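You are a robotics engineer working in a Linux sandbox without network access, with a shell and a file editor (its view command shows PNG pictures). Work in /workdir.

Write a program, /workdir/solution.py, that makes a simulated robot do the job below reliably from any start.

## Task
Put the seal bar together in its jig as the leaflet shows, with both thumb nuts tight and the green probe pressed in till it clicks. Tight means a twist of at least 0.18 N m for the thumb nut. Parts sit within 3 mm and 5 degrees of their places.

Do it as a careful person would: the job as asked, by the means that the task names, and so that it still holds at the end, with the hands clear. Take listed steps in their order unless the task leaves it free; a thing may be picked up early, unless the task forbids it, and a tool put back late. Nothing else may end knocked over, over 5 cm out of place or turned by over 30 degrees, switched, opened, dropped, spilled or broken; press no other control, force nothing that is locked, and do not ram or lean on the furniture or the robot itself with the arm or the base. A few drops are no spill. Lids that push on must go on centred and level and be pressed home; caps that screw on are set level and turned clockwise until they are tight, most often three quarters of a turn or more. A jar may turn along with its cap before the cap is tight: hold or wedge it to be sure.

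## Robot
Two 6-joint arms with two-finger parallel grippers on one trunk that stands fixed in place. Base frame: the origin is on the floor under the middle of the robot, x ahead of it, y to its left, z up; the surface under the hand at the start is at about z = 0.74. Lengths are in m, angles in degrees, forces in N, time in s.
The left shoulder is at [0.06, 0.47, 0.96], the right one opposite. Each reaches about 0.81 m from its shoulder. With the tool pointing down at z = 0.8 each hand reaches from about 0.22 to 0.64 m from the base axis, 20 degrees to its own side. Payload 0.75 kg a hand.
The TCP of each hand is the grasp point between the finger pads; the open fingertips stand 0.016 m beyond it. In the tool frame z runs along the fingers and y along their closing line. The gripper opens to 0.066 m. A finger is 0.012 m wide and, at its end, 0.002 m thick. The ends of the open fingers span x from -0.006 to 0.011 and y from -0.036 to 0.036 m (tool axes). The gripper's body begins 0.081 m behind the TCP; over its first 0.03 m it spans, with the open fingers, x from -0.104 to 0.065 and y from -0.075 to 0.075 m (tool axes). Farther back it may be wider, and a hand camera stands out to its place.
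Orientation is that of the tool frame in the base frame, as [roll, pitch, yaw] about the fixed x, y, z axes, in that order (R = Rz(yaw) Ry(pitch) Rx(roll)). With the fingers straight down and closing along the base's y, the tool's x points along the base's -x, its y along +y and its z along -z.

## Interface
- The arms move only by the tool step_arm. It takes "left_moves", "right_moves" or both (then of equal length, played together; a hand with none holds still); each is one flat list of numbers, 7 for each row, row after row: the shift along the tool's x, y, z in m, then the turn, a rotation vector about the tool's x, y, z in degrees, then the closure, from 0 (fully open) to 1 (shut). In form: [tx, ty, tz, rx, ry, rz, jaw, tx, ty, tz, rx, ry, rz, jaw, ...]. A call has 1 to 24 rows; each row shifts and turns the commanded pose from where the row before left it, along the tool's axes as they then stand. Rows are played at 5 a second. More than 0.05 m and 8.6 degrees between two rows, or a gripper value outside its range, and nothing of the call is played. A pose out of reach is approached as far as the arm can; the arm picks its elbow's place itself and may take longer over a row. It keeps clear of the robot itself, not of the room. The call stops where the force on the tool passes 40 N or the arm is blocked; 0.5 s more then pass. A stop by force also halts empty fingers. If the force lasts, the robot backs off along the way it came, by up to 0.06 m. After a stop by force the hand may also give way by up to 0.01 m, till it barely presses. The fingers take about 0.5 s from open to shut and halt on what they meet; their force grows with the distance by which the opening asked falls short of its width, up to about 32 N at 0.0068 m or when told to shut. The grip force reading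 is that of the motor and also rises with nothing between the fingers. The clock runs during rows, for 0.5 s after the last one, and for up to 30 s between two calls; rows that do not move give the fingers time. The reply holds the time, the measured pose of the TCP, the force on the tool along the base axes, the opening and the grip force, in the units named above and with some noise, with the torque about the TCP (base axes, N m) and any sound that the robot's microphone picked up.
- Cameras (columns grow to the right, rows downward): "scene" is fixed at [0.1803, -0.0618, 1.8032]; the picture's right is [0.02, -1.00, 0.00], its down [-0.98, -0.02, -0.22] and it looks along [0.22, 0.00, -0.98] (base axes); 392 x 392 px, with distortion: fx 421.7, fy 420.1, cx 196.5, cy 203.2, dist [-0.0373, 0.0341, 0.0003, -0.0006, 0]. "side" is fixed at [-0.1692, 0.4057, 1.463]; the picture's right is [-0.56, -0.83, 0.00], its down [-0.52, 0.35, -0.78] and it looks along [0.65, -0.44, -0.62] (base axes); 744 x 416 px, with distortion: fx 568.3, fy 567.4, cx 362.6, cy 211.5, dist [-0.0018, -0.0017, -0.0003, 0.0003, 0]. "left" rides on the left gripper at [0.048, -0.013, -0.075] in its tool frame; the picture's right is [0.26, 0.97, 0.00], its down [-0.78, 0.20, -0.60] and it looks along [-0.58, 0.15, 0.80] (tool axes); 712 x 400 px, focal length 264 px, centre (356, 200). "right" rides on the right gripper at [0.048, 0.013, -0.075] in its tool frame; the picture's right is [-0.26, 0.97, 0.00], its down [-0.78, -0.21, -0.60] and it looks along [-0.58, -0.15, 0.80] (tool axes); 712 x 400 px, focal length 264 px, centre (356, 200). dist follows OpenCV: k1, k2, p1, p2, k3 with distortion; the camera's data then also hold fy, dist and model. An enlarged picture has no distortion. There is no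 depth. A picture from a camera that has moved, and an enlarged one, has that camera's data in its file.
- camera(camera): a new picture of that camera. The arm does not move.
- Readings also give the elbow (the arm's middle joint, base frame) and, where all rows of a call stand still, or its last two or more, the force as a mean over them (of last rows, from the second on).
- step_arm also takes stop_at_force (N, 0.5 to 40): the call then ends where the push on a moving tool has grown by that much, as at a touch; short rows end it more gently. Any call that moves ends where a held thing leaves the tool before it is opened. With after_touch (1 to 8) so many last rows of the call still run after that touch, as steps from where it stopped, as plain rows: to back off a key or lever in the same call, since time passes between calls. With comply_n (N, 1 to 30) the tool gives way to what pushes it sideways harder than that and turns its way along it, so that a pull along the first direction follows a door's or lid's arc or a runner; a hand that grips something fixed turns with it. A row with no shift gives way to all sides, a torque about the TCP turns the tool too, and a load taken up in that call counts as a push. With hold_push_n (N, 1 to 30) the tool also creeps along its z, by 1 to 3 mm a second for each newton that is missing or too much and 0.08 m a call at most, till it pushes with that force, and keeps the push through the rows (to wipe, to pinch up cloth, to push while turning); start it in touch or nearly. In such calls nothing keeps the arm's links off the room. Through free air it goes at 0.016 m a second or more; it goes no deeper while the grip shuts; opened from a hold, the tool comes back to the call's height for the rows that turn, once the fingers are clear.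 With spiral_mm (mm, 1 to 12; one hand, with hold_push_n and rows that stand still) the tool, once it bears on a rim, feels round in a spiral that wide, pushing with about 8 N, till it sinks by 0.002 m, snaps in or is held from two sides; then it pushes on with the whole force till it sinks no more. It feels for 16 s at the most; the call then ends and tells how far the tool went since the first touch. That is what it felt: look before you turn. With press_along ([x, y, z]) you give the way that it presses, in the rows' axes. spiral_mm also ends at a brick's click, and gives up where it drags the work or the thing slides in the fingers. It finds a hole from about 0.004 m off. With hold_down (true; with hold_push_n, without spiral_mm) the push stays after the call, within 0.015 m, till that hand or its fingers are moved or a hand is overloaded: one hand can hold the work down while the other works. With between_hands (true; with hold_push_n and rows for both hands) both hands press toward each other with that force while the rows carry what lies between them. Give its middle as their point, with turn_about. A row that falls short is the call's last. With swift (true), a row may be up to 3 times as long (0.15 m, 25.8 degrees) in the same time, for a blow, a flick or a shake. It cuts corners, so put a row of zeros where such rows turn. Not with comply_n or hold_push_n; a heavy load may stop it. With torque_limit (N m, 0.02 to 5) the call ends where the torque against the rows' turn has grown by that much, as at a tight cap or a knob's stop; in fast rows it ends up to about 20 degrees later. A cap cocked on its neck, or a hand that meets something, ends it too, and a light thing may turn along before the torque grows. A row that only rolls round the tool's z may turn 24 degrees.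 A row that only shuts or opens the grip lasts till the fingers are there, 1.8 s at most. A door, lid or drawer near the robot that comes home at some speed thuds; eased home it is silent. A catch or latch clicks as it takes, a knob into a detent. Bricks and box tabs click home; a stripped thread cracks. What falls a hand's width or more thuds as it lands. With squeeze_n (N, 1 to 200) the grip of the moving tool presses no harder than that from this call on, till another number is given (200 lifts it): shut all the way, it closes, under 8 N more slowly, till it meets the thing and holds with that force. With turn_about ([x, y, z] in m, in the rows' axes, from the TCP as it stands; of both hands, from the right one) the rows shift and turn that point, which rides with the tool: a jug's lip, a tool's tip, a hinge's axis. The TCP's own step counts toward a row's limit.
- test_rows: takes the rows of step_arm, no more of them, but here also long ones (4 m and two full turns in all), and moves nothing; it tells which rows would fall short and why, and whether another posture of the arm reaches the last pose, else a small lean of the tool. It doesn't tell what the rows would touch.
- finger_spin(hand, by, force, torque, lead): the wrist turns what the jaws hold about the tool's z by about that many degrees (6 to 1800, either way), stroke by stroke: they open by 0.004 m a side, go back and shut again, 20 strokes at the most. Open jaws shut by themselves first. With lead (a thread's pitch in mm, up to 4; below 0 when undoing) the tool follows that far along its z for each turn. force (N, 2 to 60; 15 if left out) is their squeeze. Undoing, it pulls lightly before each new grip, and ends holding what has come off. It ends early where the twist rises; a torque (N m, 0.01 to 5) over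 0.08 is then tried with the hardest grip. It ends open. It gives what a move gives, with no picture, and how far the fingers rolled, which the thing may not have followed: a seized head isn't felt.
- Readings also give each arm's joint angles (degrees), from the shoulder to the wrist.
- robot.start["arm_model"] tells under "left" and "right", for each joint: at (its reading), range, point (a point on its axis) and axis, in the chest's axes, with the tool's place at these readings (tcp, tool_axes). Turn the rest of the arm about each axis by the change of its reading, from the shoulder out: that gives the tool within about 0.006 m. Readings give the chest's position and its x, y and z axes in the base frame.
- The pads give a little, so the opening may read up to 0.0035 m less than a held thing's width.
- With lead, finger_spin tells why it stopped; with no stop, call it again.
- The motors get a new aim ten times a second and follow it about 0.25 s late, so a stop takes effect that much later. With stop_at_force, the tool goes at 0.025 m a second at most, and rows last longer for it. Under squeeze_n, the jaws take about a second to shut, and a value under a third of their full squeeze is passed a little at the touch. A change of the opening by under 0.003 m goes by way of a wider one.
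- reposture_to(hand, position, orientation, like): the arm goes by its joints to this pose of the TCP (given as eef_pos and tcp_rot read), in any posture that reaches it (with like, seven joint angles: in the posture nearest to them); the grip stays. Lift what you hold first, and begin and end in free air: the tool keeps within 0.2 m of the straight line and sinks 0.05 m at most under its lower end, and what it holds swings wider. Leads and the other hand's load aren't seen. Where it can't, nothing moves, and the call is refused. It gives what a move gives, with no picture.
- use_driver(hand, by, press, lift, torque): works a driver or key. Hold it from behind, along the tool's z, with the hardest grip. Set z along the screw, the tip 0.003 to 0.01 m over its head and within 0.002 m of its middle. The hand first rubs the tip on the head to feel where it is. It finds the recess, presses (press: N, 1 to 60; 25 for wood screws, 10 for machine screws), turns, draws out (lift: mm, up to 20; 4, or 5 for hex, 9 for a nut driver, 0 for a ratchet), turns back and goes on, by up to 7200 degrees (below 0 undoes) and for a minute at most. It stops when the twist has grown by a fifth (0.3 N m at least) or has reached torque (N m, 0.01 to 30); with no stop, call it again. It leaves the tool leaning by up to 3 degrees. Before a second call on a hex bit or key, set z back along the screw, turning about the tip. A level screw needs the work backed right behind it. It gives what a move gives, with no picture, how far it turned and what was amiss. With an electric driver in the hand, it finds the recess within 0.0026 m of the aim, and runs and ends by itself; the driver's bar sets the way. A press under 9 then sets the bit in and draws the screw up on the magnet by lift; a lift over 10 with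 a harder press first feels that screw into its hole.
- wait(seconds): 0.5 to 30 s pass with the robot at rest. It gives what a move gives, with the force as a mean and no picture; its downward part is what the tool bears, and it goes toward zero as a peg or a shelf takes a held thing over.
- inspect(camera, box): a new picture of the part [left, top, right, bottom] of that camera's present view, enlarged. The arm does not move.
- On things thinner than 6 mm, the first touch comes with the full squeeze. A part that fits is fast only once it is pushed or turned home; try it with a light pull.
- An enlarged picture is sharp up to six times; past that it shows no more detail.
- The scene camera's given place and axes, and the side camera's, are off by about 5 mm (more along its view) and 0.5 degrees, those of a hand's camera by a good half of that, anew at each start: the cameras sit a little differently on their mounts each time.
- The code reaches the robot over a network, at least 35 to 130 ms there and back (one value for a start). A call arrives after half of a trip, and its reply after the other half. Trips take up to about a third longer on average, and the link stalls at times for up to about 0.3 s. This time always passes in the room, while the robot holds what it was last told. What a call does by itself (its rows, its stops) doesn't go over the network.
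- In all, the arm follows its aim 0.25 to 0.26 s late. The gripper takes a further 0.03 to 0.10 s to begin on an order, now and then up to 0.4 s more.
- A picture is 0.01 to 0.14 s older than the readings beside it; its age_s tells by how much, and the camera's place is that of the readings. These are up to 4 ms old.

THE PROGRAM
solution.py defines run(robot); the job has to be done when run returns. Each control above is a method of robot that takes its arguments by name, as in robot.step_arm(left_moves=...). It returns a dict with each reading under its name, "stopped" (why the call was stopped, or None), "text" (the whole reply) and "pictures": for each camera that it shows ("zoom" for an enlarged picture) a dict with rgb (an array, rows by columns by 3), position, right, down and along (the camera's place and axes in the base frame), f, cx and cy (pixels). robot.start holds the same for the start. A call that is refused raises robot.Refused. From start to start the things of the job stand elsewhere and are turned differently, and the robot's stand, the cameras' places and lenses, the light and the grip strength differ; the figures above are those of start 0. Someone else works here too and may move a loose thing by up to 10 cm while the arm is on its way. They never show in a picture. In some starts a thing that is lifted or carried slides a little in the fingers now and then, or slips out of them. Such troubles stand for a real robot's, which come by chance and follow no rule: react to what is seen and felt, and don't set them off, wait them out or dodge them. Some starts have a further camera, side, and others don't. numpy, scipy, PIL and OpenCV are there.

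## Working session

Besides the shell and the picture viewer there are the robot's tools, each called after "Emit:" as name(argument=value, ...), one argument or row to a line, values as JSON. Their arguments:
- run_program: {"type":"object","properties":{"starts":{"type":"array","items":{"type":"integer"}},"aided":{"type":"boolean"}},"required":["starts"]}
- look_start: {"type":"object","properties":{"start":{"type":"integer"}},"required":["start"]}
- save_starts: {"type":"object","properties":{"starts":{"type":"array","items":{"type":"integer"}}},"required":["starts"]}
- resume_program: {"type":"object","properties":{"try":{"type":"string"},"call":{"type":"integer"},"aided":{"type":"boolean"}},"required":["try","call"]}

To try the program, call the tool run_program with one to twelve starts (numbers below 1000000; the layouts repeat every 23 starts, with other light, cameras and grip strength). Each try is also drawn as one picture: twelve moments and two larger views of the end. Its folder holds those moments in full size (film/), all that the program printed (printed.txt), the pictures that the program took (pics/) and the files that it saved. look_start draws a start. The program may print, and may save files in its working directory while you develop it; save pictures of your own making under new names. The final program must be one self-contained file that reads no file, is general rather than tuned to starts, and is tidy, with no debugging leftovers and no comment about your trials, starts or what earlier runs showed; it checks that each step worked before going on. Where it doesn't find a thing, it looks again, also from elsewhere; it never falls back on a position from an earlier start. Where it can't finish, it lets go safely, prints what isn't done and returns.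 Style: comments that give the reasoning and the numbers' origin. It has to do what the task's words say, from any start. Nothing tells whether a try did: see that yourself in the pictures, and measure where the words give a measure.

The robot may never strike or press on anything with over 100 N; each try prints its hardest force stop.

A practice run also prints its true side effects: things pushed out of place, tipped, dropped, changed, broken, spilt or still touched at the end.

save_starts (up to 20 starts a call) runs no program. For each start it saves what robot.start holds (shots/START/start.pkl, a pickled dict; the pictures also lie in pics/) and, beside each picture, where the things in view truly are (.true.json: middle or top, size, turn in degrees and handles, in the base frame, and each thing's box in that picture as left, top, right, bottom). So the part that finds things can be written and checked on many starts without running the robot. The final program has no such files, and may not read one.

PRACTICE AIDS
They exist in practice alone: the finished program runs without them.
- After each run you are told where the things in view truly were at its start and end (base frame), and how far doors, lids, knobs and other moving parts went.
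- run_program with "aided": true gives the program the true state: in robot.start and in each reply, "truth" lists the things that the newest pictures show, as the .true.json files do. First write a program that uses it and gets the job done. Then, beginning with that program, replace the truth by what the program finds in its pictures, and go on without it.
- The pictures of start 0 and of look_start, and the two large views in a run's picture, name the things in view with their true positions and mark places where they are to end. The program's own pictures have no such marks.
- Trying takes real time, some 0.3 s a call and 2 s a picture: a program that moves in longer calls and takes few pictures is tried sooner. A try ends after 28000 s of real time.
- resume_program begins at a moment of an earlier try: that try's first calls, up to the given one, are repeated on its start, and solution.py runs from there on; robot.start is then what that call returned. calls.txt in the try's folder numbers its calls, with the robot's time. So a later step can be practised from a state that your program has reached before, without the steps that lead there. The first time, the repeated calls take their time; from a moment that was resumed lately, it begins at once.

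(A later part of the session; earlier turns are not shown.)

View /workdir/runs/044_start99/film.png

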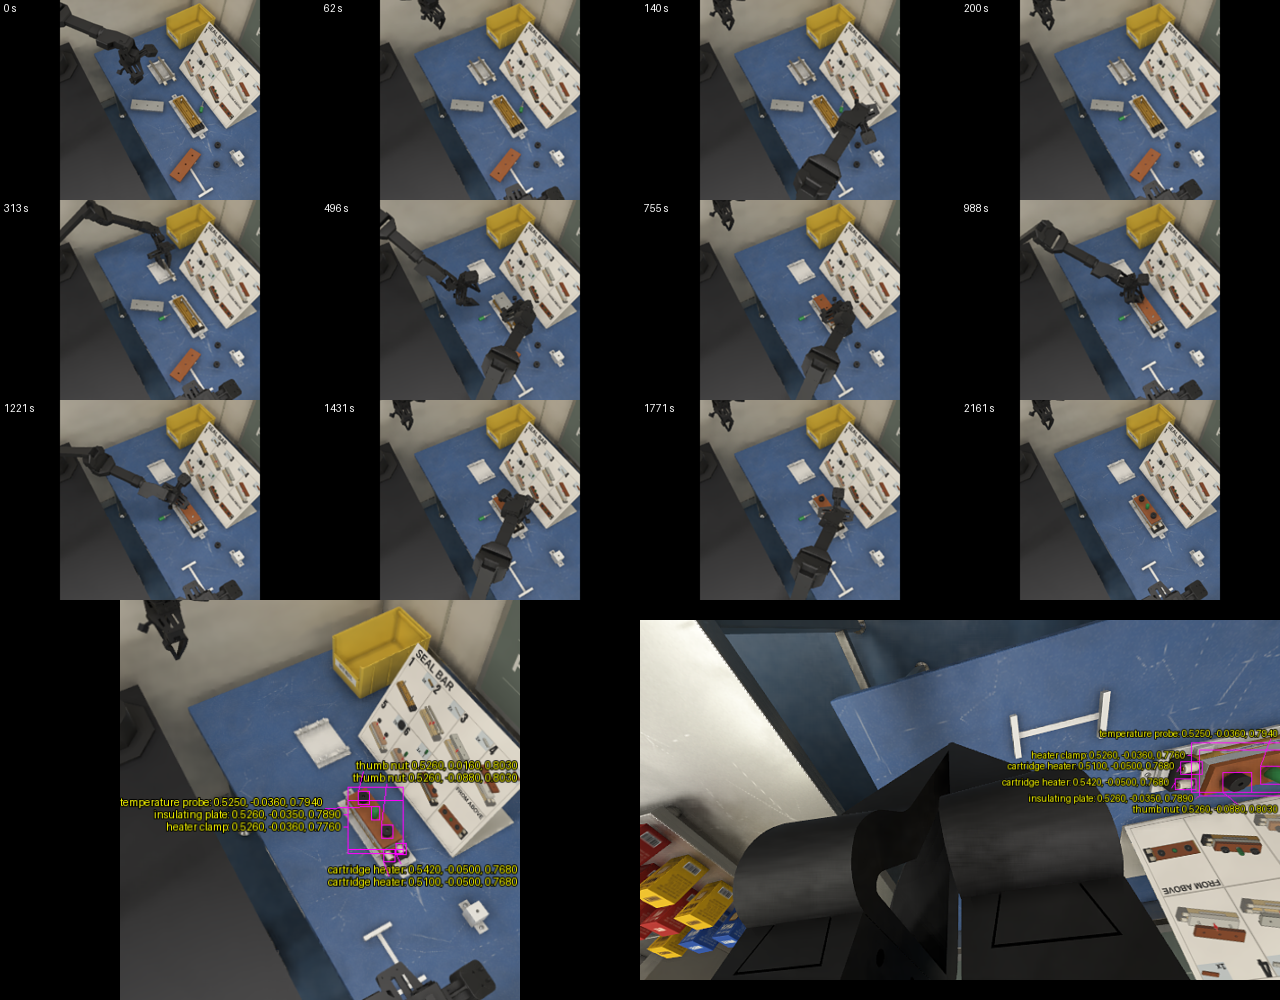

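View /workdir/runs/044_start103/film.png

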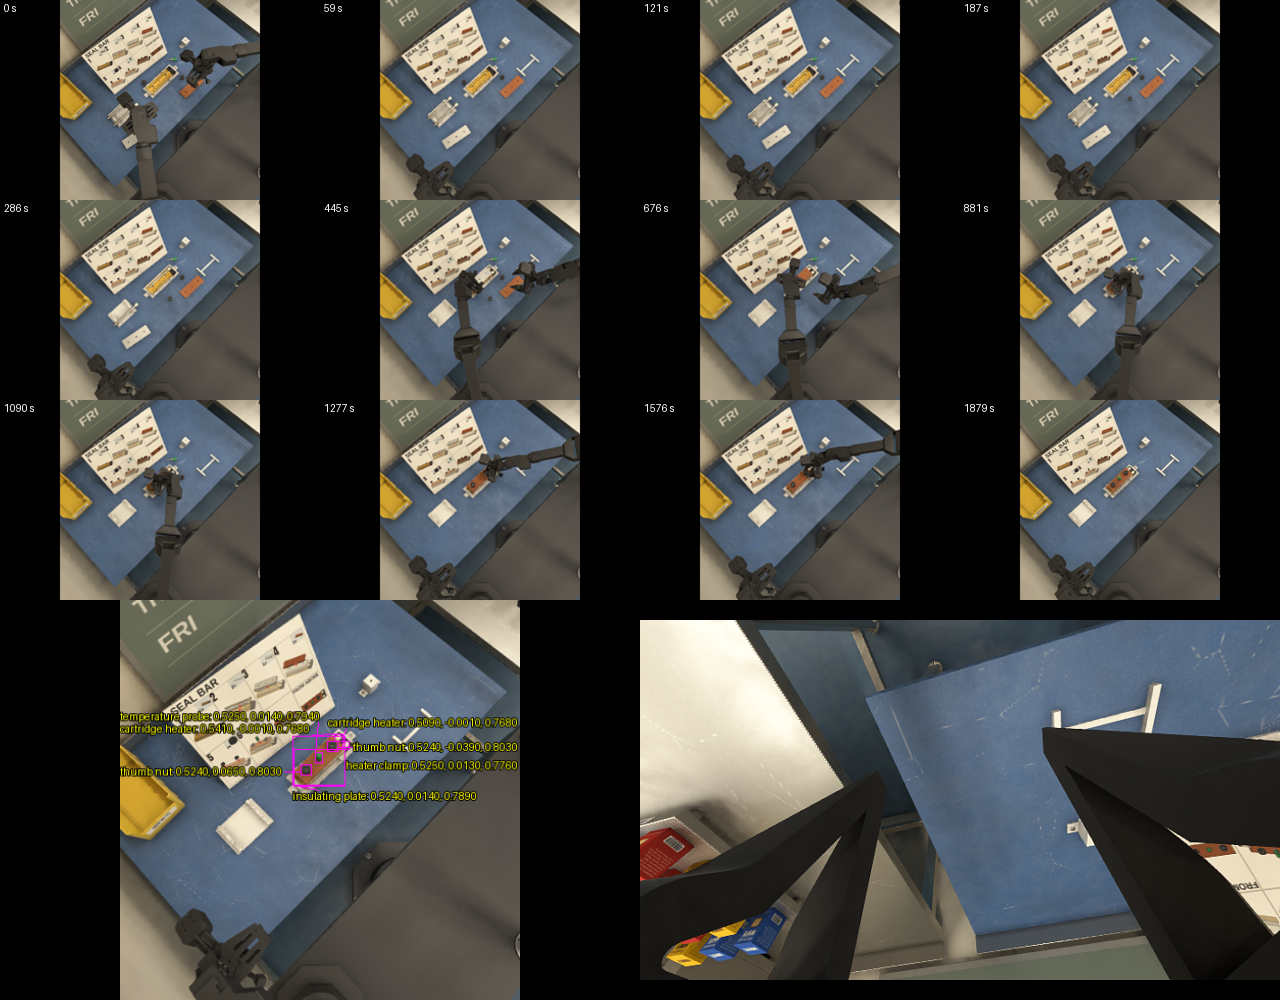

